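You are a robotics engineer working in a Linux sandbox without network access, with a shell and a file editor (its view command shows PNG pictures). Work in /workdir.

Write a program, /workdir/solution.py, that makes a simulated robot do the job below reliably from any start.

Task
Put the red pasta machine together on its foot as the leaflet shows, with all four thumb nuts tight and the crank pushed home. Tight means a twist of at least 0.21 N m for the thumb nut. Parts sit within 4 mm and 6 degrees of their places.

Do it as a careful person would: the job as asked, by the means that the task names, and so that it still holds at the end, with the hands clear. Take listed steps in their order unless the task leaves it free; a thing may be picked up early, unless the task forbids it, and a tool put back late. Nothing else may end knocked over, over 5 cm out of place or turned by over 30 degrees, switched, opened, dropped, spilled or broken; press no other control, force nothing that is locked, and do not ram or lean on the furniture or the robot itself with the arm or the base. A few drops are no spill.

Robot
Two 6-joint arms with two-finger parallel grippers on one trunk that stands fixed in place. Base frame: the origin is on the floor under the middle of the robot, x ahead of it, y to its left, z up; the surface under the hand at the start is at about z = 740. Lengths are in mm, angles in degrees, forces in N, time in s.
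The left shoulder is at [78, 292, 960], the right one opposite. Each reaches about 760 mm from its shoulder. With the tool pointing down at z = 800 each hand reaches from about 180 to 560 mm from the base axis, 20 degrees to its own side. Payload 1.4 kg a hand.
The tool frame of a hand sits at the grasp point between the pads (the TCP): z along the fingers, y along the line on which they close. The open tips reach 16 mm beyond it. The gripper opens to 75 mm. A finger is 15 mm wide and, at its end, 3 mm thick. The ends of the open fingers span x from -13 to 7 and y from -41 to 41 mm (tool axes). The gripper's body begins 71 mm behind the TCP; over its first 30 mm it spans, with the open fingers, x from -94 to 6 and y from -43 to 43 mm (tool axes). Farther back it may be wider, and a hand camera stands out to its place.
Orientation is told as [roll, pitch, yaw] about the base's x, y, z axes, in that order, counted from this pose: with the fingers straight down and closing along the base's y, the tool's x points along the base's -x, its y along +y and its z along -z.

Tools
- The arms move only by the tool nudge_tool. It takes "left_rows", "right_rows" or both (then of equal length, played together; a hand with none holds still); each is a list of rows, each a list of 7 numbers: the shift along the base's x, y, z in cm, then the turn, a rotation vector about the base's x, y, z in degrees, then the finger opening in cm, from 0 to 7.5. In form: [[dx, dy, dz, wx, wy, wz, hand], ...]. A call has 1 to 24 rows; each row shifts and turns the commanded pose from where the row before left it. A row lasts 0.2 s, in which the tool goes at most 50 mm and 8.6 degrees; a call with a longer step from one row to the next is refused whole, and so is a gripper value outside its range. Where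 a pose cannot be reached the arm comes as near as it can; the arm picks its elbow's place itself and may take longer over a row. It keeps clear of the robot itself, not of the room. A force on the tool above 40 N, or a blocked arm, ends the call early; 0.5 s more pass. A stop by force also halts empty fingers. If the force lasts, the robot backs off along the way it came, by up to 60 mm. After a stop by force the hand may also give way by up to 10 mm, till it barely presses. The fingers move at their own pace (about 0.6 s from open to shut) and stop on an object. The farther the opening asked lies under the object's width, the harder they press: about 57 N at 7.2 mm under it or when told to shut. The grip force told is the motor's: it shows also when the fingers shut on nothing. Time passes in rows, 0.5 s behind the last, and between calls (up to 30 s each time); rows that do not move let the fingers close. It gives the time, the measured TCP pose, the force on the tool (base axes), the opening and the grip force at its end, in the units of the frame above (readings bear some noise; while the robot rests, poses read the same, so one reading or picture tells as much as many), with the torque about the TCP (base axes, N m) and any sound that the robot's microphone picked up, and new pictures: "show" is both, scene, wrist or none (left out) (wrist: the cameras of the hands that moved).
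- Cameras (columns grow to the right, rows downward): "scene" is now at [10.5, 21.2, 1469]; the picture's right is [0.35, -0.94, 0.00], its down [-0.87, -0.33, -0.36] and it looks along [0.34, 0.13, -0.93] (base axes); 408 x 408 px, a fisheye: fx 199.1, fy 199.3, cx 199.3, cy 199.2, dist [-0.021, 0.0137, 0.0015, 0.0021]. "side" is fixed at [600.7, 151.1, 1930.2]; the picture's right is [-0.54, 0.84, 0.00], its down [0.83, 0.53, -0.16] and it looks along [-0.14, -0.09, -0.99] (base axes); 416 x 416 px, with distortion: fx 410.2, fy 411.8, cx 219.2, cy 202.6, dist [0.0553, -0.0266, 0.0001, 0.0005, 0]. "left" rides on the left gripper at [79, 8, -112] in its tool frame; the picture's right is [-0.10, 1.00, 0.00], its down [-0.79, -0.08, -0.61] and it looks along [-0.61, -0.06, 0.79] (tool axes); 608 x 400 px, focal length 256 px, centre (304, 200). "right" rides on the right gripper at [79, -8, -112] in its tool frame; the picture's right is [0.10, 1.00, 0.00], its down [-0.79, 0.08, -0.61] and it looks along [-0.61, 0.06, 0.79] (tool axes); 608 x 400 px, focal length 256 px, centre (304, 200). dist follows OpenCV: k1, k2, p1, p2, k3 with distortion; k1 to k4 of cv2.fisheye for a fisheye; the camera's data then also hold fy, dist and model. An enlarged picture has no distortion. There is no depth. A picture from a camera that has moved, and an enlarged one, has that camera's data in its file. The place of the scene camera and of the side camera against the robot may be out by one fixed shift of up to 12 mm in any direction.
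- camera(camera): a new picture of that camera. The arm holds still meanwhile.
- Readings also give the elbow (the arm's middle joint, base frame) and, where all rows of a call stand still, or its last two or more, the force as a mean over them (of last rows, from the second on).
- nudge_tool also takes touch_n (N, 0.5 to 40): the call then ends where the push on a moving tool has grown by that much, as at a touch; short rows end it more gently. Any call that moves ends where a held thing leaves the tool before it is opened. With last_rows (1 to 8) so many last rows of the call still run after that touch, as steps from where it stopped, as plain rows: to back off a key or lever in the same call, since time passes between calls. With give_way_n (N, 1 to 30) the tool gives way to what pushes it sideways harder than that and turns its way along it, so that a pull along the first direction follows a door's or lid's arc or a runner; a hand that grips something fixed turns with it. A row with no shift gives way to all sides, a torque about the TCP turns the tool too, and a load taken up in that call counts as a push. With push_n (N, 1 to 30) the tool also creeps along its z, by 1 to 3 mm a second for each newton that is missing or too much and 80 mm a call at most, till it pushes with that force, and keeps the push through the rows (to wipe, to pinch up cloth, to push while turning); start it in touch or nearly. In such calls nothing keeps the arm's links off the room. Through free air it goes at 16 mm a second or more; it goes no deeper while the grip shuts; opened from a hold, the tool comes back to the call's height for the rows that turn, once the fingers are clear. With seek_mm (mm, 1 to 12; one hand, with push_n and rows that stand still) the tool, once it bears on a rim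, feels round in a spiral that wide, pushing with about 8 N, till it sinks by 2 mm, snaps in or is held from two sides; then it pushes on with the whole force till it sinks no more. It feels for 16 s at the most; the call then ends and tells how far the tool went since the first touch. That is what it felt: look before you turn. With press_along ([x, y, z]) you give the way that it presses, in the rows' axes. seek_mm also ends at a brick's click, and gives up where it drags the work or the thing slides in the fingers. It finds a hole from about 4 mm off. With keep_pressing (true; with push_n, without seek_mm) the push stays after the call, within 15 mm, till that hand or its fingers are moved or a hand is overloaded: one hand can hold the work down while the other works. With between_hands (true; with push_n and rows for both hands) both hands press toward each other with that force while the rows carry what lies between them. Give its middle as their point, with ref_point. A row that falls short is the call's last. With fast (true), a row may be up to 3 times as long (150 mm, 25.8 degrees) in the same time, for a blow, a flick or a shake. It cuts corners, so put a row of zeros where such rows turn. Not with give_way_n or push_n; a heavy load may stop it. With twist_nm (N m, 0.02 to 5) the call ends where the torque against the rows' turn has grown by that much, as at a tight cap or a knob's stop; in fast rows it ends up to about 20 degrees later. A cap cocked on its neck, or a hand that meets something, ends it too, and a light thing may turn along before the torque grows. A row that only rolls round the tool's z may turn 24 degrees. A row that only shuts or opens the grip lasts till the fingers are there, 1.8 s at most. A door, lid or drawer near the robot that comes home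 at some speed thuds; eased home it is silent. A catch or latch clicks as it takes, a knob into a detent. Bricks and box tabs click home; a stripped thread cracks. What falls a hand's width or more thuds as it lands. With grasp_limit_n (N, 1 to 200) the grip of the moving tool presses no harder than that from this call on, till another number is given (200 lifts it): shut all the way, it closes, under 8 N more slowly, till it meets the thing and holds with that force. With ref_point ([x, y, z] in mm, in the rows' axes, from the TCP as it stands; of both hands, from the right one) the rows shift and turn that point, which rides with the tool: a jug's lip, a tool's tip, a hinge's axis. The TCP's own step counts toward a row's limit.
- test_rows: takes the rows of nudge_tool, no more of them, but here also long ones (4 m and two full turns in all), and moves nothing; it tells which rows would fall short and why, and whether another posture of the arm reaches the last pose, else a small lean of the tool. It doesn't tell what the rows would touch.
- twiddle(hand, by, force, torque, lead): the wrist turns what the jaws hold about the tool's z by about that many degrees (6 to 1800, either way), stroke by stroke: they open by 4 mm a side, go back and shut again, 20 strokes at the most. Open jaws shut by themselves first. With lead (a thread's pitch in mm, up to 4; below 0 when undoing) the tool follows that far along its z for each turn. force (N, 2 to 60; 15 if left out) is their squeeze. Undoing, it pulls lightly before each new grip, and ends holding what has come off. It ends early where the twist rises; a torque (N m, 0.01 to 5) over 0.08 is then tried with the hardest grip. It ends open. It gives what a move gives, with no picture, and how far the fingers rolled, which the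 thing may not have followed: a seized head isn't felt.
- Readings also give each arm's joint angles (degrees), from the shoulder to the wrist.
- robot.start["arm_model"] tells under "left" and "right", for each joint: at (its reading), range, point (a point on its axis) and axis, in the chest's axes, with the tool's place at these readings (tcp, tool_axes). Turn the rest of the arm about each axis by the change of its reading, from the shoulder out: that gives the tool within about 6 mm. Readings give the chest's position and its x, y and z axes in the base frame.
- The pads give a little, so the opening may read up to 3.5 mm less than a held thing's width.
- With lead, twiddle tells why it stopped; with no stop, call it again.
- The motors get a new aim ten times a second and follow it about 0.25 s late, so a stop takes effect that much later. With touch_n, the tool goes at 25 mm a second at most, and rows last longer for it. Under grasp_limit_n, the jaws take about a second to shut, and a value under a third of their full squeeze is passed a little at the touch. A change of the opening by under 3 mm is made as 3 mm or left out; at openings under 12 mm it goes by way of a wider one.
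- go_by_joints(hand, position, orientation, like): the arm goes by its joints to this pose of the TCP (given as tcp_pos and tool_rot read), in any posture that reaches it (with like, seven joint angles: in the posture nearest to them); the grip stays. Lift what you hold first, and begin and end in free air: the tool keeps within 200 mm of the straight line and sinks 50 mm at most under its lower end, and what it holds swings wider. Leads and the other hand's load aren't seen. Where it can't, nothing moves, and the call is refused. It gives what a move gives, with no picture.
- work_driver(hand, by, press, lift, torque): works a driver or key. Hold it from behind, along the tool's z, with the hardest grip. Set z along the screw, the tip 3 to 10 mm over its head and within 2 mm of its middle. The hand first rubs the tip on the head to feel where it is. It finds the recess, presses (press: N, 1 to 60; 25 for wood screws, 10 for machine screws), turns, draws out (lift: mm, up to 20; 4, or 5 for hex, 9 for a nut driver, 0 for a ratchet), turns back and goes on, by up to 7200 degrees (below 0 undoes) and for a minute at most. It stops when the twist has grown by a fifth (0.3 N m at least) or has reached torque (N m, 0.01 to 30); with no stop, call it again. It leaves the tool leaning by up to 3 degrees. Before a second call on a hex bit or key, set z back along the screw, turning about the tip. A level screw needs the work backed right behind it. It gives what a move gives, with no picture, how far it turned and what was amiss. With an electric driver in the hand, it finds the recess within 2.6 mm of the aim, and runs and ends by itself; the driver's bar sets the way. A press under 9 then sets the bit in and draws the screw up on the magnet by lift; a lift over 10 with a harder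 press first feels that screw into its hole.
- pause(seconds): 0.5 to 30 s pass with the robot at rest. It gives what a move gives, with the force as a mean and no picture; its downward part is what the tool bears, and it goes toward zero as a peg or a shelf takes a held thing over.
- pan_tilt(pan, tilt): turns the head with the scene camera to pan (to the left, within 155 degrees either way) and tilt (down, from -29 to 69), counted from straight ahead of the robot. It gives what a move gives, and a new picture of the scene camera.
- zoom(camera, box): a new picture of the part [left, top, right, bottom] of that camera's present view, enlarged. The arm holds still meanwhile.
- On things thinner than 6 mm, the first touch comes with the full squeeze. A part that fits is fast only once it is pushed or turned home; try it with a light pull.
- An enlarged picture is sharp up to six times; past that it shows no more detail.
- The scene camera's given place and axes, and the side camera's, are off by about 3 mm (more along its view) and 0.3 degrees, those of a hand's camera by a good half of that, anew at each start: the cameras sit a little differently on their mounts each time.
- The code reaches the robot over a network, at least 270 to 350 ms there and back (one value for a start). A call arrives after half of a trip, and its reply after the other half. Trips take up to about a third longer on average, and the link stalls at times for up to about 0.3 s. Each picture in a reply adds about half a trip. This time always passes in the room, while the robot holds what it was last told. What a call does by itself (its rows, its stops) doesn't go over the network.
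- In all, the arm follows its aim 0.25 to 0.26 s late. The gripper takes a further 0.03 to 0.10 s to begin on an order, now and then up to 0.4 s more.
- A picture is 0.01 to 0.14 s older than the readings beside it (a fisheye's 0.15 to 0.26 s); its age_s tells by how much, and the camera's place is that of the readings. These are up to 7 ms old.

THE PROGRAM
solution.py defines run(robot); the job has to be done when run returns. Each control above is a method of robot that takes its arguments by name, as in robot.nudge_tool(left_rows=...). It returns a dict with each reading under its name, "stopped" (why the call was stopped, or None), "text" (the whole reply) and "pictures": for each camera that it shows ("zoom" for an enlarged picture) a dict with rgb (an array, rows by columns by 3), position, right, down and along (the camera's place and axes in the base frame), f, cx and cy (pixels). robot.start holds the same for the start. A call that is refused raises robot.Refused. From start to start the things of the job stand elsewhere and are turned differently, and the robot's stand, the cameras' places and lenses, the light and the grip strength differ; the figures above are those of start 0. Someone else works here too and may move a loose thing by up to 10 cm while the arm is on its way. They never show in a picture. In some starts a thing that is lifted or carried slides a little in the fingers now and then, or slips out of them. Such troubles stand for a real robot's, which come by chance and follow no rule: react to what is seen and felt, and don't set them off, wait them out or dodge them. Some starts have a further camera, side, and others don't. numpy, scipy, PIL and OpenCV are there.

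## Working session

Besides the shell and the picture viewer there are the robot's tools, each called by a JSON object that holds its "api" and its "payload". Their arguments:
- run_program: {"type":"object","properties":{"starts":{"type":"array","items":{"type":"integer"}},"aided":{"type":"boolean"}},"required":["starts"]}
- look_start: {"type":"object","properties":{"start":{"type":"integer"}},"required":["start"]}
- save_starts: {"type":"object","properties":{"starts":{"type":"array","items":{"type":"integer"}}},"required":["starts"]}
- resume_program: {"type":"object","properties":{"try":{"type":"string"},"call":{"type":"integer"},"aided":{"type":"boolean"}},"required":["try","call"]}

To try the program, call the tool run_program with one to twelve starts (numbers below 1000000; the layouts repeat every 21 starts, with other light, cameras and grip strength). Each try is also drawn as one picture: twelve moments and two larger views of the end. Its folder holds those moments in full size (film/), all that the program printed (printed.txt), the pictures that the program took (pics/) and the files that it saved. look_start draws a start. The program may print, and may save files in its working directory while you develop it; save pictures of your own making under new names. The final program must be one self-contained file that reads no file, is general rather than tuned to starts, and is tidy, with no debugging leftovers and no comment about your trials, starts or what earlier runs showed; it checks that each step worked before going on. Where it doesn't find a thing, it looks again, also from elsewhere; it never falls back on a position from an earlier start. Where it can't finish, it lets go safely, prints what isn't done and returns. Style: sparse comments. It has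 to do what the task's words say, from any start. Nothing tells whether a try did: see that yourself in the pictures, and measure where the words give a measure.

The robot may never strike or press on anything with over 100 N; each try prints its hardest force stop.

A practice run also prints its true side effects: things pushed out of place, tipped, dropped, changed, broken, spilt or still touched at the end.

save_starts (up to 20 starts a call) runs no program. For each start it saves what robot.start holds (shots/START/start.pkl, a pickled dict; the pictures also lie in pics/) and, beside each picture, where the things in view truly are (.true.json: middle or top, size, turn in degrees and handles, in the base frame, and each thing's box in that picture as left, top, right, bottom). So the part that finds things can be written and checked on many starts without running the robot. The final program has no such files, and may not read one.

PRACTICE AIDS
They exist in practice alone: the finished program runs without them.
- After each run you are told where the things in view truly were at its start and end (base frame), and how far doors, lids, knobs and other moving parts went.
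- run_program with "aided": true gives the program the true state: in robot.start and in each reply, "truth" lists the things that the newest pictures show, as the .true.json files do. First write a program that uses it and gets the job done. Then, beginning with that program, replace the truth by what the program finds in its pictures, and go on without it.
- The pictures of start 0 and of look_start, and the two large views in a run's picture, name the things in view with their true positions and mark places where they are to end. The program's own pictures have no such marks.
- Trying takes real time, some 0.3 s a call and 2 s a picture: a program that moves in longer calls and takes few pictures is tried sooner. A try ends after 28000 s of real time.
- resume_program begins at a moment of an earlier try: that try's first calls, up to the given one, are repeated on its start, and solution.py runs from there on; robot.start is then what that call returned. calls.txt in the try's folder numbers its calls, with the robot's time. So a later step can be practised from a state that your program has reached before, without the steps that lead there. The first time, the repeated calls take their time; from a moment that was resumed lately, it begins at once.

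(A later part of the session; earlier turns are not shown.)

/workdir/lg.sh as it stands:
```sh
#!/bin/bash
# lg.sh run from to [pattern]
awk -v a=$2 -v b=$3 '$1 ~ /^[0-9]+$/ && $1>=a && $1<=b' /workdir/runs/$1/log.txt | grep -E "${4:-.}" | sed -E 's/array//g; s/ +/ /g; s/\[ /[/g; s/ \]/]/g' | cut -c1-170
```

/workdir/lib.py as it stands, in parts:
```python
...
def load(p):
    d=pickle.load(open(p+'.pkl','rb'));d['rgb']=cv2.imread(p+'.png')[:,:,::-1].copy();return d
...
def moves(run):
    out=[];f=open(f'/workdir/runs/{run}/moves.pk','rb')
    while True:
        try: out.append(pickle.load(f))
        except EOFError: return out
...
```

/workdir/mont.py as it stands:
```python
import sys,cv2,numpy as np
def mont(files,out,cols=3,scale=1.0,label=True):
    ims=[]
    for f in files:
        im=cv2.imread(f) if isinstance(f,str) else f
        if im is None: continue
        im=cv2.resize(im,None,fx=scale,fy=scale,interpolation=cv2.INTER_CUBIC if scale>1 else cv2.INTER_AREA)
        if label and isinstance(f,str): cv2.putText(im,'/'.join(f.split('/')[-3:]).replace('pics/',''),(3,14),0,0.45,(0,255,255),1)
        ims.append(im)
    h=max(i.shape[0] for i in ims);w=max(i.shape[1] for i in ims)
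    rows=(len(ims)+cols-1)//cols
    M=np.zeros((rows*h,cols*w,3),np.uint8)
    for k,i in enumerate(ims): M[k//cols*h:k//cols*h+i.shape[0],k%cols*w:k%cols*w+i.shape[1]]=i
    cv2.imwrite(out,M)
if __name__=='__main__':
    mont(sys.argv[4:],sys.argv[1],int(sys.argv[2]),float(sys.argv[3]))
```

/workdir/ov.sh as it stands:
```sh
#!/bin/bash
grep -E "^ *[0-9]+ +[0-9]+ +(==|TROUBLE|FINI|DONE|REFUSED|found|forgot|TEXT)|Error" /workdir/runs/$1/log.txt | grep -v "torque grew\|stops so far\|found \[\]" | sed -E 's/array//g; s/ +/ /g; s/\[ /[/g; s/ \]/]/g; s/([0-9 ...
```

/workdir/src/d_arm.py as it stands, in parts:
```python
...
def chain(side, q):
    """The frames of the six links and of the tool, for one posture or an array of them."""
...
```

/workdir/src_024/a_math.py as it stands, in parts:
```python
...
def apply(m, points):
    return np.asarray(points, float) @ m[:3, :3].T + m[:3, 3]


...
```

```bash
cd /workdir && for s in 23 33; do echo "--- $s"; ./ov.sh 024_start$s | sed -E 's/ cost.*//' | cut -c1-105; done
```

```text
--- 23
 11 10 == dial frame left from [496 65 770] to [507 -11 788]
 42 88 == crank frame right from [679 -539 770] to [455 119 740]
 69 153 == crank frame left from [458 126 771] to [424 153 740]
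 87 190 == crank frame right from [429 151 771] to [508 -185 788]
 117 250 == chute right from [363 -77 757] to [507 -98 794]
 145 306 == scraper right from [731 -223 747] to [330 -50 740]
 162 342 == scraper right from [334 -47 747] to [521 -98 828]
 266 571 TROUBLE the scraper does not go in
 273 593 == scraper right from [304 -102 747] to [521 -98 828]
 357 760 == scraper right from [479 -205 747] to [305 -100 740]
 374 798 == scraper right from [307 -98 747] to [494 -98 828]
 423 905 == bearing right from [410 42 755] to [521 -185 840]
 448 953 == bearing left from [434 264 754] to [521 -11 840]
 472 996 == bearing left from [564 279 754] to [305 -25 740]
 486 1027 == bearing right from [303 -23 755] to [494 -185 840]
 518 1098 == bearing left from [587 96 755] to [494 -11 840]
 547 1148 == roller right from [382 -348 760] to [521 -98 856]
 572 1195 == roller right from [313 -443 760] to [494 -98 856]
 611 1268 == yoke left from [558 345 760] to [305 -75 740]
 629 1313 == yoke right from [304 -73 760] to [508 -185 850]
 656 1373 == yoke left from [393 429 760] to [305 -75 740]
 673 1413 == yoke right from [305 -73 760] to [507 -11 850]
 709 1495 == nut right from [589 -393 748] to [551 -185 882]
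 732 1538 == screw right lean 45 range 144
 789 1721 == nut right from [556 -459 748] to [550 -11 882]
 813 1762 == screw left lean 54 range 114
 847 1901 TEXT stopped in row 15 (left hand): the force on the tool passed its limit at 40 N (the reading
 849 1905 TROUBLE stopped in row 15 (left hand): the force on the tool passed its limit at 40 N (the read
 849 1905 == screw left lean 54 range 114
 893 1984 == nut right from [529 -388 748] to [465 -185 882]
 915 2027 == screw right lean 9 range 192
 961 2158 == drag nut right [769 -309 748] [-120 0 0]
 972 2182 == nut right from [697 -307 748] to [464 -11 882]
 999 2230 == screw right lean 36 range 144
1072 2417 == hopper right from [321 133 757] to [507 -98 873]
1096 2459 == crank right from [510 -571 749] to [294 154 749]
1114 2503 == crank right from [325 150 749] to [508 -208 818]
1140 2554 == push right [0 0 -0] [-11 61 80 34 25 60]
1159 2584 TROUBLE the crank is not home
1159 2584 == push right [0 0 -0] [-11 61 81 34 24 60]
1177 2616 TROUBLE the crank is not home
1177 2616 == push right [0 0 -0] [-11 61 81 34 24 60]
1195 2645 TROUBLE the crank is not home
1195 2645 == push right [0 0 -0] [-11 60 81 34 24 60]
1211 2674 TROUBLE the crank is not home
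1211 2674 == push right [0 0 -0] [-11 60 81 34 24 60]
1231 2713 FINISHED
--- 33
 11 10 == drag nut left [702 22 748] [-12 -7 0]
 28 62 == drag nut right [694 11 748] [-15 -25 0]
 47 111 == drag nut right [679 1 748] [-43 -25 0]
 61 146 == drag nut right [670 -1 748] [-60 -103 0]
 72 175 == dial frame left from [501 176 770] to [311 300 740]
 90 215 == dial frame left from [304 299 771] to [512 139 788]
 117 278 == crank frame right from [563 -427 770] to [512 -34 788]
 156 363 == chute left from [375 52 757] to [512 52 794]
 174 400 == chute left from [305 23 757] to [512 52 794]
 198 445 == scraper right from [464 -198 755] to [525 52 828]
 230 508 == scraper right from [707 -137 747] to [305 275 740]
 243 538 TEXT stopped in row 24 (right hand): the arm was blocked
 243 538 TROUBLE stopped in row 24 (right hand): the arm was blocked
 246 547 TEXT stopped in row 12 (right hand): the force on the tool passed its limit at 45 N (the reading
 246 547 TROUBLE stopped in row 12 (right hand): the force on the tool passed its limit at 45 N (the read
 253 562 == scraper left from [306 278 747] to [498 52 828]
 319 697 TROUBLE out of reach
 326 718 == scraper left from [304 448 747] to [498 52 828]
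 375 815 == bearing left from [388 511 754] to [525 -34 840]
 407 874 == bearing left from [396 220 755] to [525 139 840]
 431 918 TROUBLE the bearing does not sit right
 431 918 == bearing left from [524 140 857] to [525 139 840]
 456 955 TROUBLE the bearing does not sit right
 456 955 == bearing left from [524 140 858] to [525 139 840]
 481 993 TROUBLE the bearing does not sit right
 481 993 == bearing left from [524 140 857] to [525 139 840]
 504 1028 == bearing left from [565 406 755] to [498 -34 840]
 532 1080 == bearing left from [602 196 755] to [305 125 740]
 549 1115 == bearing left from [307 123 755] to [498 139 840]
 572 1157 == roller right from [381 -210 760] to [525 52 856]
 603 1217 == roller right from [340 -325 759] to [498 52 856]
 629 1267 == yoke left from [556 321 760] to [512 -34 850]
 653 1322 == yoke left from [553 497 760] to [512 139 850]
 691 1412 == nut right from [648 -253 748] to [555 -34 882]
 730 1477 == screw right lean 54 range 126
 815 1722 == nut right from [421 -467 748] to [330 25 740]
 830 1759 TEXT stopped in row 6 (right hand): the held thing left the tool
 830 1759 TROUBLE stopped in row 6 (right hand): the held thing left the tool
 845 1776 found [('nut', ([332 , 18, 748]), ([0, -0, 1]))] missing []
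 845 1776 == nut left from [332 18 748] to [555 139 882]
 886 1850 == screw left lean 45 range 144
 966 2073 == nut right from [632 -86 748] to [469 -34 882]
 994 2126 == screw right lean 27 range 150
1048 2297 == nut right from [716 -393 748] to [330 -25 740]
1067 2337 == nut left from [335 -20 748] to [469 139 882]
1101 2399 == screw left lean 9 range 192
1147 2543 == hopper left from [400 352 757] to [512 52 873]
1158 2562 TEXT stopped in row 5 (left hand): the held thing left the tool
1158 2562 TROUBLE stopped in row 5 (left hand): the held thing left the tool
1172 2575 found [('hopper', ([437, 344, 757]), ([0, -0 , 1]))] missing []
1172 2575 == hopper left from [437 344 757] to [512 52 873]
1197 2626 == crank right from [442 -379 749] to [512 -57 818]
1225 2684 == push right [0 0 -0] [6 54 102 -16 30 102]
1246 2724 FINISHED
```

```bash
cd /workdir && for s in 27 23 33; do echo "--- $s"; grep -E "== screw|height|twist|TROUBLE" runs/024_start$s/log.txt | awk '/== screw/{printf "\n%s %s %s %s:", $1,$5,$7,$9; on=1} /height/{if(on) printf " h%.1f",$4} /twist/{printf " %.2f/%.2f",$4-$6,$6} /TROUBLE/{if(on) printf " TROUBLE"}' | sed 's/0\././g'; echo; done
```

```text
--- 27

680 right 45 144: h5.6 h5.3 TROUBLE
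690 right 45 144: h5.4 h5.0 h4.7 h4.5 h4.2 h3.8 h3.7 h3.3 h3.0 h2.8 h2.5 h2.1 h1.9 h1.6 TROUBLE
722 right 45 144: h1.4 h1.1 h.8 h.6 h.2 h.3 .22/.08 .39/.04 .50/.07
796 left 54 114: h6.3 h6.0 h5.7 h5.2 h5.0 h4.7 h4.4 h4.2 h3.9 h3.7 h3.5 h3.2 h3.0 h2.8 h2.5 h2.2 h1.9 h1.7 h1.5 h1.2 h.9 h.8 h.5 TROUBLE
837 left 54 114: h.3 h.2 .13/.07 .21/.05 .34/.07 .39/.01
906 right 9 192: h5.7 h5.2 h4.8 h4.4 h4.0 h3.5 h2.9 h2.5 h2.0 h1.5 h1.1 h.6 h.3 h.3 .62/.03 .74/.03
974 left 36 138: h7.0 h6.7 h6.4 h5.8 h5.4 TROUBLE
990 left 36 144: h5.1 h4.8 TROUBLE
1001 left 36 144: h4.4 TROUBLE
1012 left 36 144: h4.1 h3.8 h3.5 h3.1 h2.8 h2.4 h2.2 h1.9 h1.5 h1.1 h.8 h.4 h.5 h.2 h.5 .55/.07 .82/.06 TROUBLE
--- 23

732 right 45 144: h5.8 h5.5 h5.2 h4.9 h4.5 h4.2 h4.0 h3.6 h3.3 h3.0 h2.7 h2.4 h2.1 h1.8 h1.4 h1.3 h1.0 h.6 h.4 h.1 h.0 .30/.08 .26/.04 .31/.08 .35/.07
813 left 54 114: h5.8 h5.5 h5.2 h5.2 h4.9 h4.6 h4.5 h4.2 h4.0 h3.7 h3.4 h3.1 h3.0 h2.7 h2.4 h2.2 h1.9 h1.7 h1.4 TROUBLE
849 left 54 114: h1.2 h.9 h.7 h.4 h.3 .08/.06 .04/.06 .05/.03 .05/.05 .12/.06 .13/.07 .15/.05 .05/.12 .09/.11 h.0 .18/.06 .34/.06 .48/.03
915 right 9 192: h5.4 h4.9 h4.5 h3.9 h3.5 h3.0 h2.5 h2.1 h1.6 h1.1 h.7 h.2 h.0 -.01/.05 .15/.04 .20/.05 .41/.01 .55/.02
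999 right 36 144: h5.2 h4.8 h4.5 h4.2 h3.8 h3.5 h3.2 h2.9 h2.5 h2.2 h1.9 h1.6 h1.3 h1.0 h.6 h.3 h.2 .02/.09 .03/.09 .03/.09 .05/.06 -.01/.10 .01/.07 .03/.09 .02/.06 .01/.06 -.02/.11 .04/.05 h.0 .02/.09 .05/.09 .07/.09 .18/.06 .28/.10 .48/.07 TROUBLE TROUBLE TROUBLE TROUBLE
--- 33

730 right 54 126: h5.5 h5.2 h4.9 h4.9 h4.6 h4.3 h4.4 h4.1 h3.8 h3.8 h3.5 h3.2 h2.9 h2.6 h2.3 h2.2 h1.9 h1.6 h1.7 h1.4 h1.1 h1.1 h.8 h.5 h.3 h.1 .04/.09 .02/.09 .06/.08 .00/.09 .05/.04 .06/.08 .07/.07 .06/.11 .08/.09 -.02/.13 h.0 .06/.09 .01/.09 .02/.08 .03/.09 .11/.04 .15/.08 .26/.07 .35/.11 .56/.09 TROUBLE
886 left 45 144: h5.8 h5.4 h5.1 h4.6 h4.3 h4.0 h3.9 h3.6 h3.2 h3.1 h2.8 h2.5 h2.4 h2.1 h1.7 h1.7 h1.4 h1.1 h1.0 h.7 h.3 h.5 -.03/.10 .07/.03 -.01/.12 -.05/.09 .03/.06 .05/.03 .03/.09 .12/.07 .10/.04 -.01/.10 .04/.08 h.1 .02/.10 .13/.03 .09/.12 .19/.09 .31/.06 .49/.03
994 right 27 150: h6.3 h6.0 h5.6 h5.1 h4.8 h4.4 h4.0 h3.7 h3.3 h3.0 h2.7 h2.3 h1.9 h1.5 h1.1 h.8 h.4 h.4 .39/.09 .58/.08
1101 left 9 192: h5.8 h5.4 h4.9 h4.6 h4.2 h3.7 h3.3 h2.8 h2.4 h1.8 h1.3 h.9 h.6 h.1 h.5 .50/-.00 .67/.02 TROUBLE
```

```bash
cd /workdir && grep -h "passed its limit" runs/024_start27/log.txt | grep TROUBLE | cut -c1-330 | head -3; python - <<'E'
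import pickle, numpy as np
np.set_printoptions(precision=1, suppress=True, linewidth=200)
f=open('runs/024_start27/moves.pk','rb')
while True:
    try: m=pickle.load(f)
    except EOFError: break
    if m['n'] in (688,835,988): 
        print(m['n'],m['by'],'q0',m['q0'],'q',m['q'],m['force']); print(m['aims'][[2,3,8,9,10,11,12,13,14,15]])
E
```

```text
 690  1357 TROUBLE stopped in row 14 (right hand): the force on the tool passed its limit at 40 N (the readings are from after the stop); the commanded pose is now the measured one
 722  1480 TROUBLE stopped in row 14 (right hand): the force on the tool passed its limit at 40 N (the readings are from after the stop); the commanded pose is now the measured one
 837  1805 TROUBLE stopped in row 12 (left hand): the force on the tool passed its limit at 40 N (the readings are from after the stop); the commanded pose is now the measured one
688 stride q0 [  8.6  55.1  45.3  69.   46.3 -77.9] q [ 29.5  53.3  47.4  67.1 135.5  76.5] [-5.4 -4.4 -1.2]
[[ 10.3  37.9  73.6  39.3  52.7 -53.5]
 [ 12.5  30.   88.5  20.6  63.  -32.5]
 [ 28.8  42.2  70.4  43.1 131.   55.6]
 [ 29.8  57.3  42.4  72.7 136.2  80.2]
 [ 29.8  57.3  42.4  72.7 136.2  80.2]
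 [ 29.8  57.3  42.4  72.7 136.2  80.2]
 [ 27.5  38.2  73.   40.1 129.1  54.1]
 [ 25.3  30.2  88.2  21.1 118.9  32.9]
 [ 22.1  25.9  96.3  10.5 105.3  15.3]
 [ 18.3  24.5  99.    7.1  90.1  -0.6]]
835 stride q0 [ 37.6  57.2  48.7  50.6 138.   55.1] q [ 16.1  56.1  48.9  48.7  40.8 -53. ] [-4.2  0.7  0. ]
[[ 33.9  39.5  80.5  15.3 120.2  26.2]
 [ 30.1  35.   89.7   4.4 103.6  10.9]
 [ 15.8  59.   47.   52.5  40.1 -55.3]
 [ 15.8  59.   47.   52.5  40.1 -55.3]
 [ 17.6  49.1  60.6  37.9  45.3 -45.3]
 [ 20.2  39.5  80.6  15.2  58.7 -25.2]
 [ 24.   35.   89.8   4.3  75.4  -9.8]
 [ 28.4  34.   91.9   1.8  93.4   3.6]
 [ 32.7  39.7  85.6   9.6 111.2  17.4]
 [ 36.1  45.7  73.5  23.9 126.9  34.1]]
988 stride q0 [ 38.6  48.2  55.2  68.9 123.8  71.3] q [ 23.8  46.6  57.2  67.5  54.9 -70.3] [-5.2  1.7 -0.6]
[[ 36.   32.5  81.2  39.6 112.   36.7]
 [ 33.7  28.7  88.2  30.7 101.4  18.4]
 [ 23.2  51.6  50.1  74.9  53.4 -75.4]
 [ 23.2  51.6  50.1  74.9  53.4 -75.4]
 [ 23.2  51.6  50.1  74.9  53.4 -75.4]
 [ 24.8  40.8  65.6  58.2  58.  -59.2]
 [ 26.3  33.5  79.3  41.9  65.3 -38.6]
 [ 28.5  29.2  87.3  31.9  75.5 -20. ]
 [ 31.1  27.4  90.5  27.7  87.3  -2.8]
 [ 33.9  30.6  88.   31.1  99.4  14.1]]
```

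```bash
cd /workdir && ./lg.sh 024_start22 113 200 | grep -v "pulse\|cpu\|CHECKP" | cut -c1-150
```

```text
 113 248 glance [-1.81 1.33 2.39 0.36 0.1 0.02] q 0.74 n 2125
 113 248 fix [0.87 -0.57 -0.99 -0.24 -0.42 -0.74] q 0.86 n 1525
 113 248 == chute left from [355.49 63.55 757.83] to [515.36 -1.82 794.] cost 11.3 final 1 rough 0 gap 9 lean 36 36 slant [0. 0. 0.] pinch [0. 0. 9.5]
 114 251 reset moved [0. 0. 0. 0. 0. 0.]
 115 255 travel right 16 rows; miss [-0. -0.08 0.17 -0.12 0.2 0.05] [-0.18 -0.52 -0.49] bias [0.09 -0.23 -0.21 0.04 0. 0.06]
 116 259 travel left 12 rows; miss [0.07 -0.43 0.05 0.54 -0.24 -0.12] [-1.63 0.02 1.59] bias [0.11 -0.12 -0.08 -0.23 0.02 0.21]
 117 259 spot [(([0.19, -3.63, 3.65, 1.36, 0.51, 0.17]), 'agree 0.98 q 0.64 shown 0.80')]
 119 262 spot [(([-10.23, -0.05, -0.74, -0.16, -0.4 , -0.01]), 'agree 0.72 q 0.57 shown 0.92')]
 120 264 at 14 miss in tool [-0.75 -1.8 0.92 -0.32 1.15 0.11]
 123 269 at 2 miss in tool [2.54 2.91 -1.16 -0.03 1.31 0.18]
 124 271 grazed at [-3.3 2.19 1.62 0.43 1.09 -0.25]
 125 273 width 51.7 of 52
 127 275 load [5.89 -0.55 -0.16 -1.52 -0.61 0.09] q 0.67 n 1284
 127 275 goal [0. 0. 4. 0. 0. 0.] lean 34
 129 285 travel left 32 rows; miss [0.22 0.42 -1.65 1.48 0.21 0.1] [-1.53 -1. 3.31] bias [0.02 -0.21 0.2 -0.48 0.01 0.1]
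 130 285 anchor [-0.7 0.43 -1.58 1.27 0.12 0.21] q 0.75 n 1875
 130 285 load [-0.71 1.89 1.28 0.5 -1.46 0.31] q 0.75 n 719
 132 288 anchor [2.64 -1.96 2.61 -0.26 -0.31 0.26] q 0.67 n 3210
 132 288 load [-0.96 3.05 0.94 0.2 -1. 0.21] q 0.76 n 1118
 132 288 aim [-4.81 5.23 2.18 1. -0.39 -0.09] miss 6.0
 133 290 aim [-1.73 3. 0.15 0.46 -0.75 0.12] miss 3.1
 134 292 aim [-0.75 2.77 1.97 0.28 -1.03 0.22] miss 3.0
 136 294 anchor [-1.33 -0.88 -1.99 -0.36 0.38 -0.02] q 0.70 n 2770
 136 294 load [0.67 -5.23 -1.45 -0.47 0.22 -0.59] q 0.72 n 1074
 136 294 aim [0.65 -2.56 2.78 0.05 -1.17 -0.21] miss 2.3
 137 296 aim [1.72 -0.94 7.13 0.4 -1.83 0.12] miss 0.6
 138 299 sink 0 at [1.86 -0.65 58.91 0.28 -2.07 0.25] stop 54.0 [2.8 -1.3 -0.3]
 139 305 sink 1 at [-2.3 1.12 39.71 0.79 1.19 0.23] stop 55.4 [2.3 -1.3 -2.1]
 140 309 sink 0 at [-3.6 1.37 0.4 0.72 1.22 0.29] stop 11.7 [2.1 -2.7 -0.7]
 142 314 anchor [-1.14 -0.93 -0.72 -0.45 0.04 0.] q 0.71 n 3960
 142 314 load [0.46 4.51 -9.29 58.31 -1.87 -2.95] q 0.79 n 244
 142 314 ended at [-1.34 21.43 0.14 58.93 -1.44 -2.37] aside -0.0
 145 326 anchor [-0.16 -3.01 -2.76 0.02 -0.4 -0.02] q 0.67 n 1826
 145 326 load [0. -0. -0. 0. 0. 0.] q 0.00 n 0
 145 326 TROUBLE the chute is not seen in the hand
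 148 341 travel left 31 rows; miss [0.05 0.06 0.24 0.3 0.09 -0.05] [-2.83 -0.55 -0.76] bias [0. -0.23 0.12 -0.66 -0.02 0.12]
 149 341 load [-1.22 -0.08 15.28 -0.41 0.62 0.31] q 0.51 n 1084
 150 345 set down at [2.42 -0.46 -0.39 -0.1 -1.06 -0.08]
 152 349 == hopper left from [374.82 271.89 757.86] to [380. 225. 740.] cost 7.4 final 0 rough 0 gap 9 lean 0 0 slant [0. 0. 0.] pinch [0. 0. 33.] [-1
 153 356 reset moved [-0.07 -0.01 -0.01 0.01 -0.01 0.02]
 154 360 travel left 15 rows; miss [-0.21 0.07 0.35 -0.53 -0.12 -0.32] [-0.39 0.88 -1.6] bias [0.06 -0.22 -0. -0.37 -0.02 0.2]
 155 360 spot [(([3.18, -12.19, -1.81, 0.29, 0.12, -1.78]), 'agree 0.84 q 0.88 shown 0.71')]
 157 364 spot [(([-0.43, -1.46, -0.36, 0.21, 0.09, -0.14]), 'agree 0.83 q 0.86 shown 0.81')]
 157 364 at 14 miss in tool [-0.98 1.12 0.71 -0.14 0.32 -0.4]
 159 368 at 0 miss in tool [0.58 -2.16 0.19 0.53 1.36 -0.02]
 160 370 width 56.9 of 58.8
 162 372 load [0.2 0.67 -0.46 -0.08 0.48 0.65] q 0.82 n 2762
 164 381 travel left 28 rows; miss [-0.04 -0.11 0.15 -0.28 0.01 0.45] [0.34 -0.18 -0.06] bias [0.03 -0.25 -0.11 -0.16 0.01 0.01]
 165 381 load [-0.1 0. 0.21 0.08 -0.02 0.05] q 0.83 n 2777
 166 384 set down at [-1.46 0.19 -1.41 0.15 0.14 0.53]
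 168 388 == bearing left from [377.51 412.99 754.99] to [330. -50. 740.] cost 5.7 final 0 rough 0 gap 9 lean 0 0 slant [0. 0. 0.] pinch [6.5 0. 21.] [
 169 397 travel left 9 rows; miss [0.15 0.05 -0.08 -0.04 0.36 -0.32] [0.41 0.47 -0.05] bias [-0.01 -0.21 -0.17 0.03 -0.08 0.09]
 170 397 spot [(([-1.99, 10.85, -2. , 0.59, 0.74, -4.46]), 'agree 0.90 q 0.83 shown 1.00')]
 172 400 spot [(([-0.51, 1.63, -1.22, -0.06, 0.1 , -0.26]), 'agree 0.93 q 0.85 shown 1.00')]
 174 404 at 14 miss in tool [2.28 -3.69 -6.64 1.07 0.49 -0.14]
 177 409 at 0 miss in tool [2.12 -3.15 -19.91 1.13 2.36 0.04]
 178 411 dipped from 19.84211763073006 to [-1.23 -4.42 19.63 -2.57 3.72 0.07]
 179 413 dipped from 19.583039893900946 to [-0.93 -5.14 18.98 -3.07 5.02 0.]
 180 414 width 0.0 of 14
 182 418 TROUBLE missed the bearing
 182 418 == bearing left from [376.18 425.41 752.9] to [330. -50. 740.] cost 5.7 final 0 rough 0 gap 9 lean 1 0 slant [0. 0. 0.] pinch [-6.5 0. 21.] [
 183 425 reset moved [-0.01 -0. -0.01 -0.1 0.05 -0.01]
 184 427 travel left 3 rows; miss [-0.07 -0.02 0.68 -0.49 0.14 0.16] [-2.38 -0.07 -2.33] bias [-0.07 0.11 -0.05 -0.34 0.24 -0.11]
 185 427 spot [(([-2.86, 4.45, -0.05, -0.08, -0.02, 10.02]), 'agree 0.87 q 0.82 shown 1.00')]
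 187 430 spot [(([0.36, 0.15, -1.36, 0.06, 0.1 , -0.01]), 'agree 0.92 q 0.84 shown 1.00')]
 189 434 at 14 miss in tool [6.21 0.77 -10.2 0.17 1.78 0.09]
 192 440 at 0 miss in tool [5.66 0.95 -23.79 0.13 4.12 0.06]
 193 442 dipped from 23.7716873493207 to [-5.61 -2.79 23.92 -2.91 5.8 0.]
 194 443 dipped from 23.87297630198259 to [-5.8 -2.44 24.03 -3.75 7.64 0.08]
 195 445 width 0.0 of 14
 197 448 TROUBLE missed the bearing
 197 448 == bearing left from [374.91 430.27 752.79] to [305. 50. 740.] cost 6.2 final 0 rough 0 gap 9 lean 18 18 slant [0. 0. 0.] pinch [6.5 0. 21.] 
 198 457 travel left 6 rows; miss [-0.05 0.7 0.08 -0.7 0.43 0.16] [-0.03 1.51 -4.12] bias [-0.02 0.46 0.13 -0.53 0.31 0.06]
 199 457 spot [(([-1.55, 4.48, 0.5 , -0.38, 0.01, -12.17]), 'agree 0.82 q 0.82 shown 1.00')]
```

```bash
cd /workdir && R=runs/024_start22/n; ls $R | sed -n 1,400p | grep -E "^0(11[79]|127|13[026]|14[259]|17[02])_.*jpg" | tr '\n' ' '; python mont.py v/a.png 3 0.7 $R/0117_spot.jpg $R/0119_spot.jpg $R/0127_load.jpg $R/0136_load.jpg $R/0142_load.jpg $R/0145_load.jpg $R/0149_load.jpg $R/0170_spot.jpg $R/0172_spot.jpg
```

```text
0117_spot.jpg 0119_spot.jpg 0127_load.jpg 0130_anchor.jpg 0130_load.jpg 0132_anchor.jpg 0132_load.jpg 0136_anchor.jpg 0136_load.jpg 0142_anchor.jpg 0142_load.jpg 0145_anchor.jpg 0145_load.jpg 0149_load.jpg 0170_spot.jpg 0172_spot.jpg 
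```

View /workdir/v/a.png

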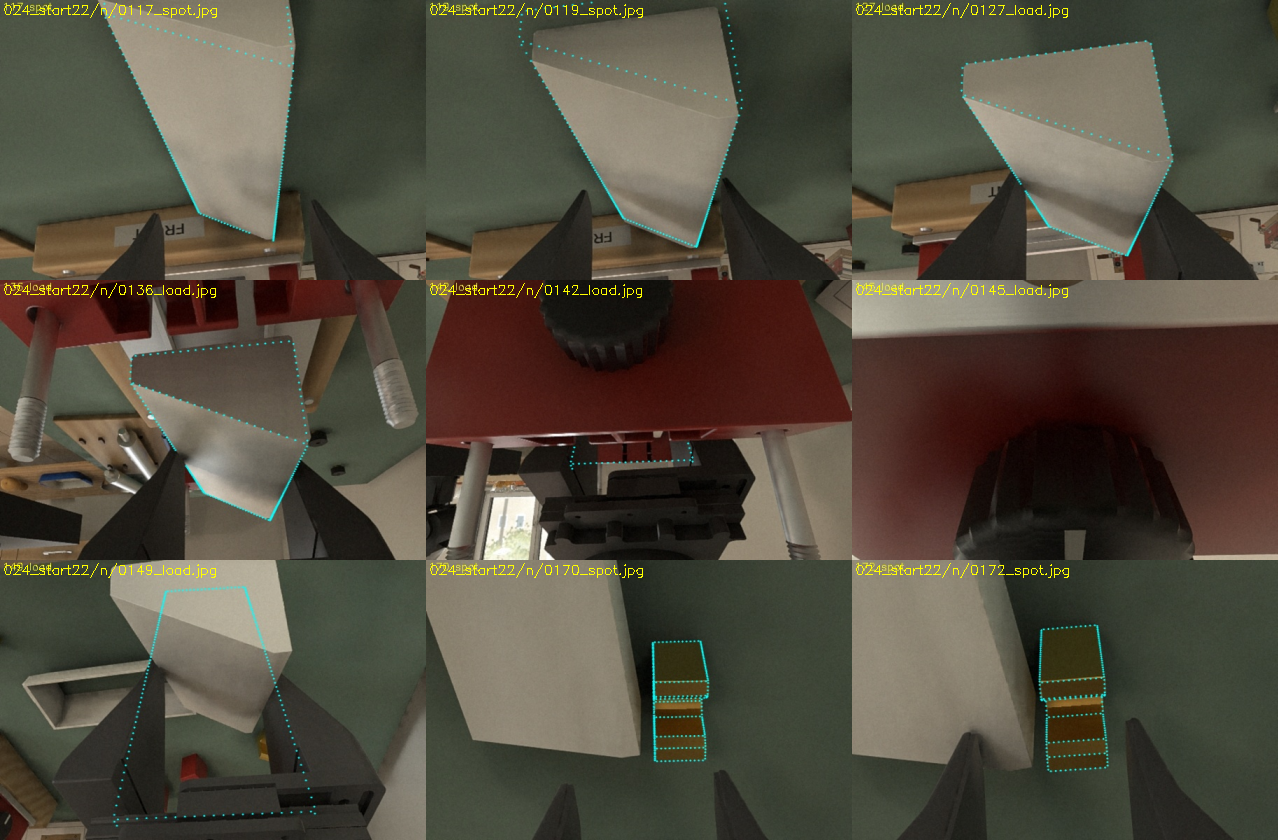

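```bash
cd /workdir && grep -E "^ *(268|270) " runs/024_start22/log.txt | cut -c1-420; grep -h "would meet" runs/0*/log.txt | wc -l; grep -l "would meet" runs/0*/log.txt; python - <<'E'
from lib import *
f=open('runs/024_start22/moves.pk','rb')
while True:
    try: m=pickle.load(f)
    except EOFError: break
    if m['n'] in (268,269,270,271): 
        print(m['n'],m['by'],'q0',m['q0'],'q',m['q']); 
        for a in m['aims'][[0,1,2,12,13,14,15,-1] if len(m['aims'])>16 else slice(None)]:
            L=chain(m['side'],a); print(a, 'tcp',L[6][:3,3].round(),'cam',apply(L[6],(85,0,-120)).round(),'wrist',L[4][:3,3].round(), L[3][:3,3].round())
E
grep -n "def shows" -A12 src/e_view.py
```

```text
 268   613   TEXT None ["left hand out of reach, approached as far as the arm can: row 14 (row 14: the arm would meet the robot's body; short by 8.0 mm and 1.0 degrees)"]
 270   615   TEXT None ["left hand out of reach, approached as far as the arm can: row 1 (row 1: the arm would meet the robot's body; short by 17.0 mm and 3.0 degrees)"]
17
runs/014_start13/log.txt
runs/021_start28/log.txt
runs/024_start22/log.txt
269 follow q0 [ -5.72 -25.59 100.43  24.6   90.4    0.01] q [ -7.49   0.77 158.31 -12.69  94.18  -1.59]
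[ -6.47 -22.94 106.11  20.    91.82  -1.21] tcp [ 434.  349. 1194.] cam [ 299.  331. 1139.] wrist [ 284.  325. 1275.] [ 212.  317. 1292.]
[ -6.61 -20.85 110.6   17.16  92.13  -1.32] tcp [ 444.  352. 1156.] cam [ 306.  333. 1109.] wrist [ 300.  328. 1246.] [ 230.  320. 1268.]
[ -6.74 -18.76 115.1   14.33  92.43  -1.43] tcp [ 451.  354. 1117.] cam [ 310.  335. 1080.] wrist [ 313.  330. 1216.] [ 244.  322. 1243.]
[ -8.08   0.96 158.9  -13.34  95.45  -2.52] tcp [315. 354. 791.] cam [181. 327. 844.] wrist [264. 329. 953.] [ 223.  323. 1015.]
[ -8.11   1.46 160.03 -14.05  95.52  -2.54] tcp [308. 354. 785.] cam [175. 327. 841.] wrist [259. 328. 948.] [ 220.  323. 1011.]
[ -8.11   1.46 160.03 -14.05  95.52  -2.54] tcp [308. 354. 785.] cam [175. 327. 841.] wrist [259. 328. 948.] [ 220.  323. 1011.]
[ -8.11   1.46 160.03 -14.05  95.52  -2.54] tcp [308. 354. 785.] cam [175. 327. 841.] wrist [259. 328. 948.] [ 220.  323. 1011.]
[ -7.58   0.73 158.83 -12.5   94.32  -1.44] tcp [315. 348. 790.] cam [180. 323. 845.] wrist [264. 327. 953.] [ 224.  322. 1015.]
271 follow q0 [ -7.49   0.77 158.31 -12.69  94.18  -1.59] q [ -7.49   0.76 158.31 -12.69  94.12  -1.59]
[ -7.57   0.7  159.89 -11.06  95.46  -0.37] tcp [301. 348. 784.] cam [169. 320. 844.] wrist [257. 326. 949.] [ 220.  321. 1013.]
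[ -7.58   0.73 160.03 -10.96  95.52  -0.33] tcp [299. 348. 783.] cam [168. 320. 844.] wrist [256. 326. 948.] [ 219.  321. 1012.]
[ -7.58   0.73 160.03 -10.96  95.52  -0.33] tcp [299. 348. 783.] cam [168. 320. 844.] wrist [256. 326. 948.] [ 219.  321. 1012.]
[ -7.58   0.73 160.03 -10.96  95.52  -0.33] tcp [299. 348. 783.] cam [168. 320. 844.] wrist [256. 326. 948.] [ 219.  321. 1012.]
[ -7.58   0.73 158.83 -12.5   94.32  -1.44] tcp [315. 348. 790.] cam [180. 323. 845.] wrist [264. 327. 953.] [ 224.  322. 1015.]
97:    def shows(self, body, screens):
98-        points = apply(body[1], body[0].at)
99-        return np.mean(self.inside(self.pixels(points)) & self.open_to(points, screens)) > 0.25
100-
101-    def edges(self, bodies, screens=()):
102-        """The points on the bodies' edges that can be seen: place, pixel, normal in the picture and length in pixels."""
103-        found = []
104-        for shape, place in bodies:
105-            to = apply(inv(place), self.eye) - shape.at
106-            a, b = np.sum(to * shape.n1, 1) > 0, np.sum(to * shape.n2, 1) > 0
107-            i = np.where(shape.crease, a | b, a != b)
108-            found.append(np.c_[apply(place, shape.at[i]), (shape.tangent * shape.length[:, None])[i] @ place[:3, :3].T])
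109-        points, spans = np.hsplit(np.vstack(found), 2)
```

```bash
cd /workdir && sed -n 1,239p src/e_view.py
```

```text
# ---------------------------------------------------------------- pictures

# Per material: log(R/G), log(B/G) and log brightness against the table's, each with its spread.
COLOURS = {GREEN: (0.01, 0.05, -0.01, 0.06, -0.15, 0.3), RED: (1.05, 0.25, -0.03, 0.1, -0.9, 0.45),
           BRASS: (0.3, 0.12, -0.65, 0.18, -0.3, 0.35), BLUE: (-0.25, 0.15, 0.55, 0.15, -0.6, 0.4),
           BLACK: (0.15, 0.06, 0.09, 0.06, -1.1, 0.3), WOOD: (0.4, 0.07, -0.2, 0.1, -0.15, 0.4),
           PALE: (0.15, 0.05, 0.07, 0.05, 0.3, 0.35)}


def to_pixels(picture, points):
    """Where points of the base frame lie in a picture as the robot gives it."""
    local = apply(inv(picture_place(picture)), points)
    off = norm(local[..., :2], axis=-1, keepdims=True) + 1e-9
    tangent = off / local[..., 2:]
    if picture.get('model') == 'fisheye':
        theta = np.arctan2(off, local[..., 2:])
        tangent = theta * np.polyval(np.r_[picture['dist'][::-1], 1], theta ** 2)
    return (picture['cx'], picture['cy']) + picture['f'] * tangent * local[..., :2] / off


def stitched(whole, tiles, f=1000):
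    """One picture from enlarged parts of another, each brought to its exposure."""
    corners = np.array([(np.array(c) - (t['cx'], t['cy'])) / t['f'] for t in tiles for c in (0, t['rgb'].shape[1::-1])])
    low = corners.min(0)
    size = tuple(((corners.max(0) - low) * f).astype(int))
    total = np.zeros((*size[::-1], 4), np.float32)
    for tile in tiles:
        view = View(tile, picture_place(whole))
        grid = np.mgrid[8:view.size[0]:12, 8:view.size[1]:12].reshape(2, -1).T
        at = to_pixels(whole, view.eye + 500 * view.rays(grid)).astype(int).clip(0, np.array(whole['rgb'].shape[1::-1]) - 1)
        gain = np.median((whole['rgb'][at[:, 1], at[:, 0]] + 1.0) / (view.rgb[grid[:, 1], grid[:, 0]] + 1.0), 0)
        weight = np.outer(*[np.minimum(np.arange(n), np.arange(n)[::-1]).clip(0, 20) ** 2 for n in view.size[::-1]])
        k = f / view.f
        total += cv2.warpAffine(np.float32(np.dstack([view.rgb * gain * weight[..., None], weight])),
                                np.c_[np.eye(2) * k, -view.centre * k - low * f - 0.5], size)
    rgb = (total[..., :3] / (total[..., 3:] + 1e-6)).clip(0, 255).astype(np.uint8)
    return {'rgb': rgb, 'f': f, 'cx': -low[0] * f, 'cy': -low[1] * f}


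def depth_along(bodies, origin, rays):
    """How far each ray runs till it meets one of the bodies."""
    depth = np.full(len(rays), np.inf)
    for shape, place in bodies:
        to = apply(place, shape.middle) - origin
        near = np.flatnonzero(to @ to - (rays @ to).clip(0) ** 2 < shape.radius ** 2)
        if len(near):
            depth[near] = np.minimum(depth[near], shape.cast(apply(inv(place), origin), rays[near] @ place[:3, :3])[0])
    return depth


class Fit:
    def __init__(self, motion, centre, information, quality, count):
        self.motion, self.centre, self.information, self.quality, self.count = motion, centre, information, quality, count
        self.twist = twist_at(motion, centre)


class View:
    """A picture without distortion, the place it was taken from, and balls that stand for the arms in its way."""

    def __init__(self, picture, place):
        self.place, self.f, self.rgb = place, picture['f'], picture['rgb']
        self.centre, self.size = np.array([picture['cx'], picture['cy']]) - 0.5, np.array(self.rgb.shape[1::-1])
        self.tone = cv2.GaussianBlur(np.sqrt(self.rgb.astype(np.float32) / 255), (0, 0), 0.7)
        self.like = self.hidden = None
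        self.balls = np.zeros((0, 4))

    @property
    def eye(self):
        return self.place[:3, 3]

    def pixels(self, points):
        local = (points - self.eye) @ self.place[:3, :3]
        return self.f * local[..., :2] / local[..., 2:].clip(5) + self.centre

    def rays(self, pixels):
        return unit(np.insert((np.asarray(pixels) - self.centre) / self.f, 2, 1, -1)) @ self.place[:3, :3].T

    def ground(self, pixels, z=TABLE_Z):
        rays = self.rays(pixels)
        return self.eye + rays * (z - self.eye[2]) / np.minimum(rays[..., 2:], -0.02)

    def inside(self, pixels, margin=3):
        return ((pixels > margin) & (pixels < self.size - 1 - margin)).all(-1)

    def scale(self, point):
        return self.f / max((point - self.eye) @ self.place[:3, 2], 20)

    def open_to(self, points, screens):
        """Which of the points nothing covers."""
        far, rays, to = norm(points - self.eye, axis=1), unit(points - self.eye), self.balls[:, :3] - self.eye
        along = rays @ to.T
        shaded = (np.sum(to * to, 1) - along ** 2 < self.balls[:, 3] ** 2) & (along < far[:, None])
        return ~shaded.any(1) & (depth_along(screens, self.eye, rays) > far - 0.6)

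    def shows(self, body, screens):
        points = apply(body[1], body[0].at)
        return np.mean(self.inside(self.pixels(points)) & self.open_to(points, screens)) > 0.25

    def edges(self, bodies, screens=()):
        """The points on the bodies' edges that can be seen: place, pixel, normal in the picture and length in pixels."""
        found = []
        for shape, place in bodies:
            to = apply(inv(place), self.eye) - shape.at
            a, b = np.sum(to * shape.n1, 1) > 0, np.sum(to * shape.n2, 1) > 0
            i = np.where(shape.crease, a | b, a != b)
            found.append(np.c_[apply(place, shape.at[i]), (shape.tangent * shape.length[:, None])[i] @ place[:3, :3].T])
        points, spans = np.hsplit(np.vstack(found), 2)
        pixels = self.pixels(points)
        along = self.pixels(points + spans) - pixels
        i = np.flatnonzero(self.inside(pixels) & (norm(along, axis=1) > 0.1))
        i = i[self.open_to(points[i], [*bodies, *screens])]
        return points[i], pixels[i], unit(along[i])[:, ::-1] * (1, -1), norm(along[i], axis=1)

    def steps_near(self, pixels, normals, reach):
        """The three strongest steps in colour across each edge point: how far off, and how sure."""
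        across, tangents = np.arange(-reach - 1, reach + 2)[:, None], normals[:, None, ::-1] * (-1, 1)
        colour = 0
        for k in (-1.5, 0, 1.5):
            at = (pixels[:, None] + normals[:, None] * across + k * tangents).astype(np.float32)
            colour = colour + cv2.remap(self.tone, at, None, cv2.INTER_LINEAR, borderMode=cv2.BORDER_REPLICATE) / 3
        g = norm(colour[:, 2:] - colour[:, :-2], axis=2)
        tops = np.where((g[:, 1:-1] > g[:, 2:]) & (g[:, 1:-1] >= g[:, :-2]), g[:, 1:-1], 0)
        j = np.argsort(-tops, 1)[:, :3]
        a, b, c, top = (np.take_along_axis(m, j + k, 1) for m, k in ((g, 0), (g, 1), (g, 2), (tops, 0)))
        return j + 1 - reach + np.clip(0.5 * (a - c) / (a - 2 * b + c - 1e-9), -0.5, 0.5), top ** 2 / (top ** 2 + 0.03 ** 2)

    def measure(self, bodies, screens, pivot, reach):
        """Per edge point: the steps near it, how it shifts with a twist about pivot, and its length in pixels."""
        points, pixels, normals, lengths = self.edges(bodies, screens)
        if len(points) < 6:
            return np.zeros((0, 13))
        local = apply(inv(self.place), points)
        slope = np.c_[normals, -np.sum(normals * local[:, :2], 1) / local[:, 2]] * self.f / local[:, 2:] @ self.place[:3, :3].T
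        return np.c_[(*self.steps_near(pixels, normals, reach), slope, np.radians(np.cross(points - pivot, slope)), lengths)]

    def fit(self, bodies, covariance, screens=(), start=np.eye(4), reaches=(12, 7, 4, 4), partner=None):
        """The rigid motion that lays the bodies' edges on the picture's; covariance holds about the first one's middle."""
        centre = apply(bodies[0][1], bodies[0][0].middle)
        prior, motion, views = np.linalg.inv(covariance), start, [self] + [partner] * bool(partner)
        for reach in reaches:
            pivot = apply(motion, centre)
            found = [view.measure([(s, motion @ p) for s, p in bodies], screens, pivot, reach) for view in views]
            off, sure, slope, lengths = np.hsplit(np.vstack(found), (3, 6, 12))
            if not len(off):
                return Fit(motion, centre, np.zeros((6, 6)), 0.0, 0)
            so_far, step, share = np.r_[pivot - centre, rotvec(motion)], np.zeros(6), np.minimum(lengths[:, 0] / 8, 1)
            for sigma in np.geomspace(reach / 2, max(0.8, reach / 6), 6):
                weights = sure * np.exp(-0.5 * ((off - (slope @ step)[:, None]) / sigma) ** 2)
                weights /= weights.sum(1, keepdims=True) + 0.1
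                information = slope.T @ (slope * (weights.sum(1) * share)[:, None]) / sigma ** 2
                pull = slope.T @ (np.sum(weights * off, 1) * share) / sigma ** 2
                step = np.linalg.solve(information + prior, pull - prior @ so_far)
            motion = nudged(motion, step, pivot)
        lengths = np.concatenate([rows[:, 12] * (self.scale(centre) / view.scale(centre)) ** 0.7 for rows, view in zip(found, views)])
        return Fit(motion, centre, information, np.average(weights.sum(1), weights=lengths), lengths.sum())

    def colour_fit(self, body, screens):
        """How much of a body shows its colours, less what doesn't (mm2)."""
        shape, place = body
        pixels = self.pixels(apply(place, shape.corners))
        low, high = pixels.min(0).clip(0, self.size - 1), pixels.max(0).clip(0, self.size - 1)
        step = max(1.0, np.sqrt(np.prod(high - low) / 2500))
        pixels = np.mgrid[low[0]:high[0]:step, low[1]:high[1]:step].reshape(2, -1).T
        rays = self.rays(pixels)
        depth, material = shape.cast(apply(inv(place), self.eye), rays @ place[:3, :3])
        i = np.flatnonzero(np.isfinite(depth))
        i = i[self.open_to(self.eye + rays[i] * depth[i, None], screens)]
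        x, y = np.int32(pixels[i] + 0.5).T
        area = (step / self.scale(apply(place, shape.middle))) ** 2
        return area * sum(self.like[m][y, x][material[i] == m].sum() for m in shape.materials)

    def classify(self):
        """Works out, per material, how well each pixel shows it: from -1 to 1."""
        blank = self.rgb.max(2) == 0
        self.hidden = blank.astype(np.uint8)
        if self.like:
            return self
        logs = np.log(cv2.GaussianBlur(self.rgb.astype(np.float32), (0, 0), 0.8) + 4)
        features = [logs[..., 0] - logs[..., 1], logs[..., 2] - logs[..., 1], logs[..., 1]]
        red, blue, light = few = np.array([f[::5, ::5].ravel() for f in features])
        green = few[:, (red < 0.02) & (2 * red + blue < -0.15) & (blue < 0.1) & (light > 3.6)]
        table = np.median(green, 1) if green.shape[1] > 200 else np.float32((-0.12, -0.13, 4.5))
        odds = {}
        for material, numbers in COLOURS.items():
            off = sum(((f - (t + m)) / s) ** 2 for f, t, m, s in zip(features, table, numbers[::2], numbers[1::2]))
            odds[material] = (1 + off / 8) ** -5 / float(np.prod(numbers[1::2]))
        half = sum(odds.values()) / 2
        self.like = {material: np.where(blank, 0, p / half - 1) for material, p in odds.items()}
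        self.like[MIRROR] = np.maximum(self.like[PALE], -0.3 * self.like[RED])
        return self

    def paint(self, canvas, body, value=None, k=1.0, shift=0.0):
        """Draws a body in its materials' numbers, or in one value."""
        shape, place = body
        eye = apply(inv(place), self.eye)
        for piece in sorted(shape.pieces, key=lambda p: -norm((p.low + p.high) / 2 - eye)):
            corners = apply(place, piece.corners)
            ahead = (corners - self.eye) @ self.place[:3, 2] - 5
            if ahead.max() < 0:
                continue
            if ahead.min() < 0:
                i, j = np.nonzero((ahead[:, None] > 0) & (ahead < 0))
                cuts = corners[i] + (corners[j] - corners[i]) * np.c_[ahead[i] / (ahead[i] - ahead[j])]
                corners = np.vstack([corners[ahead > 0], cuts])
            outline = np.int32((self.pixels(corners) * k + shift).clip(-1e5, 1e5) * 16)
            cv2.fillConvexPoly(canvas, cv2.convexHull(outline), piece.material if value is None else value, cv2.LINE_8, 4)

    def hide(self, bodies):
        """What these bodies cover tells nothing about anything else."""
        canvas = np.zeros_like(self.hidden)
        for body in bodies:
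            self.paint(canvas, body, 1)
        self.hidden |= cv2.dilate(canvas, np.ones((3, 3), np.uint8))

    def match(self, shape, places, reach):
        """Slides the shape's colours over the picture by up to reach mm, from each of the places.

        Gives per place the area that agrees (mm2), its share of the part in view, that part's share and the shift."""
        middle = apply(places[0], shape.middle)
        scale, at = self.scale(middle), self.pixels(middle)
        k = min(1.0, 70 / (shape.radius * scale))
        spans = [np.abs(self.pixels(apply(p, shape.corners)) - at).max() for p in places[::len(places) // 6 + 1]]
        half, slide = min(int(max(spans) * k * 1.15) + 3, 250), int(reach * scale * k)
        warp, size = np.c_[np.eye(2) * k, half + slide - at * k], (2 * (half + slide) + 1,) * 2
        seen = 1 - cv2.warpAffine(self.hidden, warp, size, flags=cv2.INTER_NEAREST, borderValue=1)
        window = np.dstack([cv2.warpAffine(self.like[m], warp, size) * seen - 0.08 * (1 - seen) for m in shape.materials])
        results = []
        for place in places:
            canvas = np.full((6 * half + 3,) * 2, ANY, np.uint8)
            self.paint(canvas, (shape, place), None, 3 * k, 3 * (half - at * k) + 1)
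            canvas = canvas[1::3, 1::3]
            template = np.float32(canvas[..., None] == shape.materials)
            _, best, _, (x, y) = cv2.minMaxLoc(cv2.matchTemplate(np.float32(window), template, cv2.TM_CCORR))
            shown, whole = np.sum(seen[y:y + 2 * half + 1, x:x + 2 * half + 1][canvas != ANY]) + 1, template.sum() + 1
            results.append((best / (k * scale) ** 2, (best + 0.08 * (whole - shown)) / shown, shown / whole,
                            (np.array([x, y]) - slide) / k))
        return results
```

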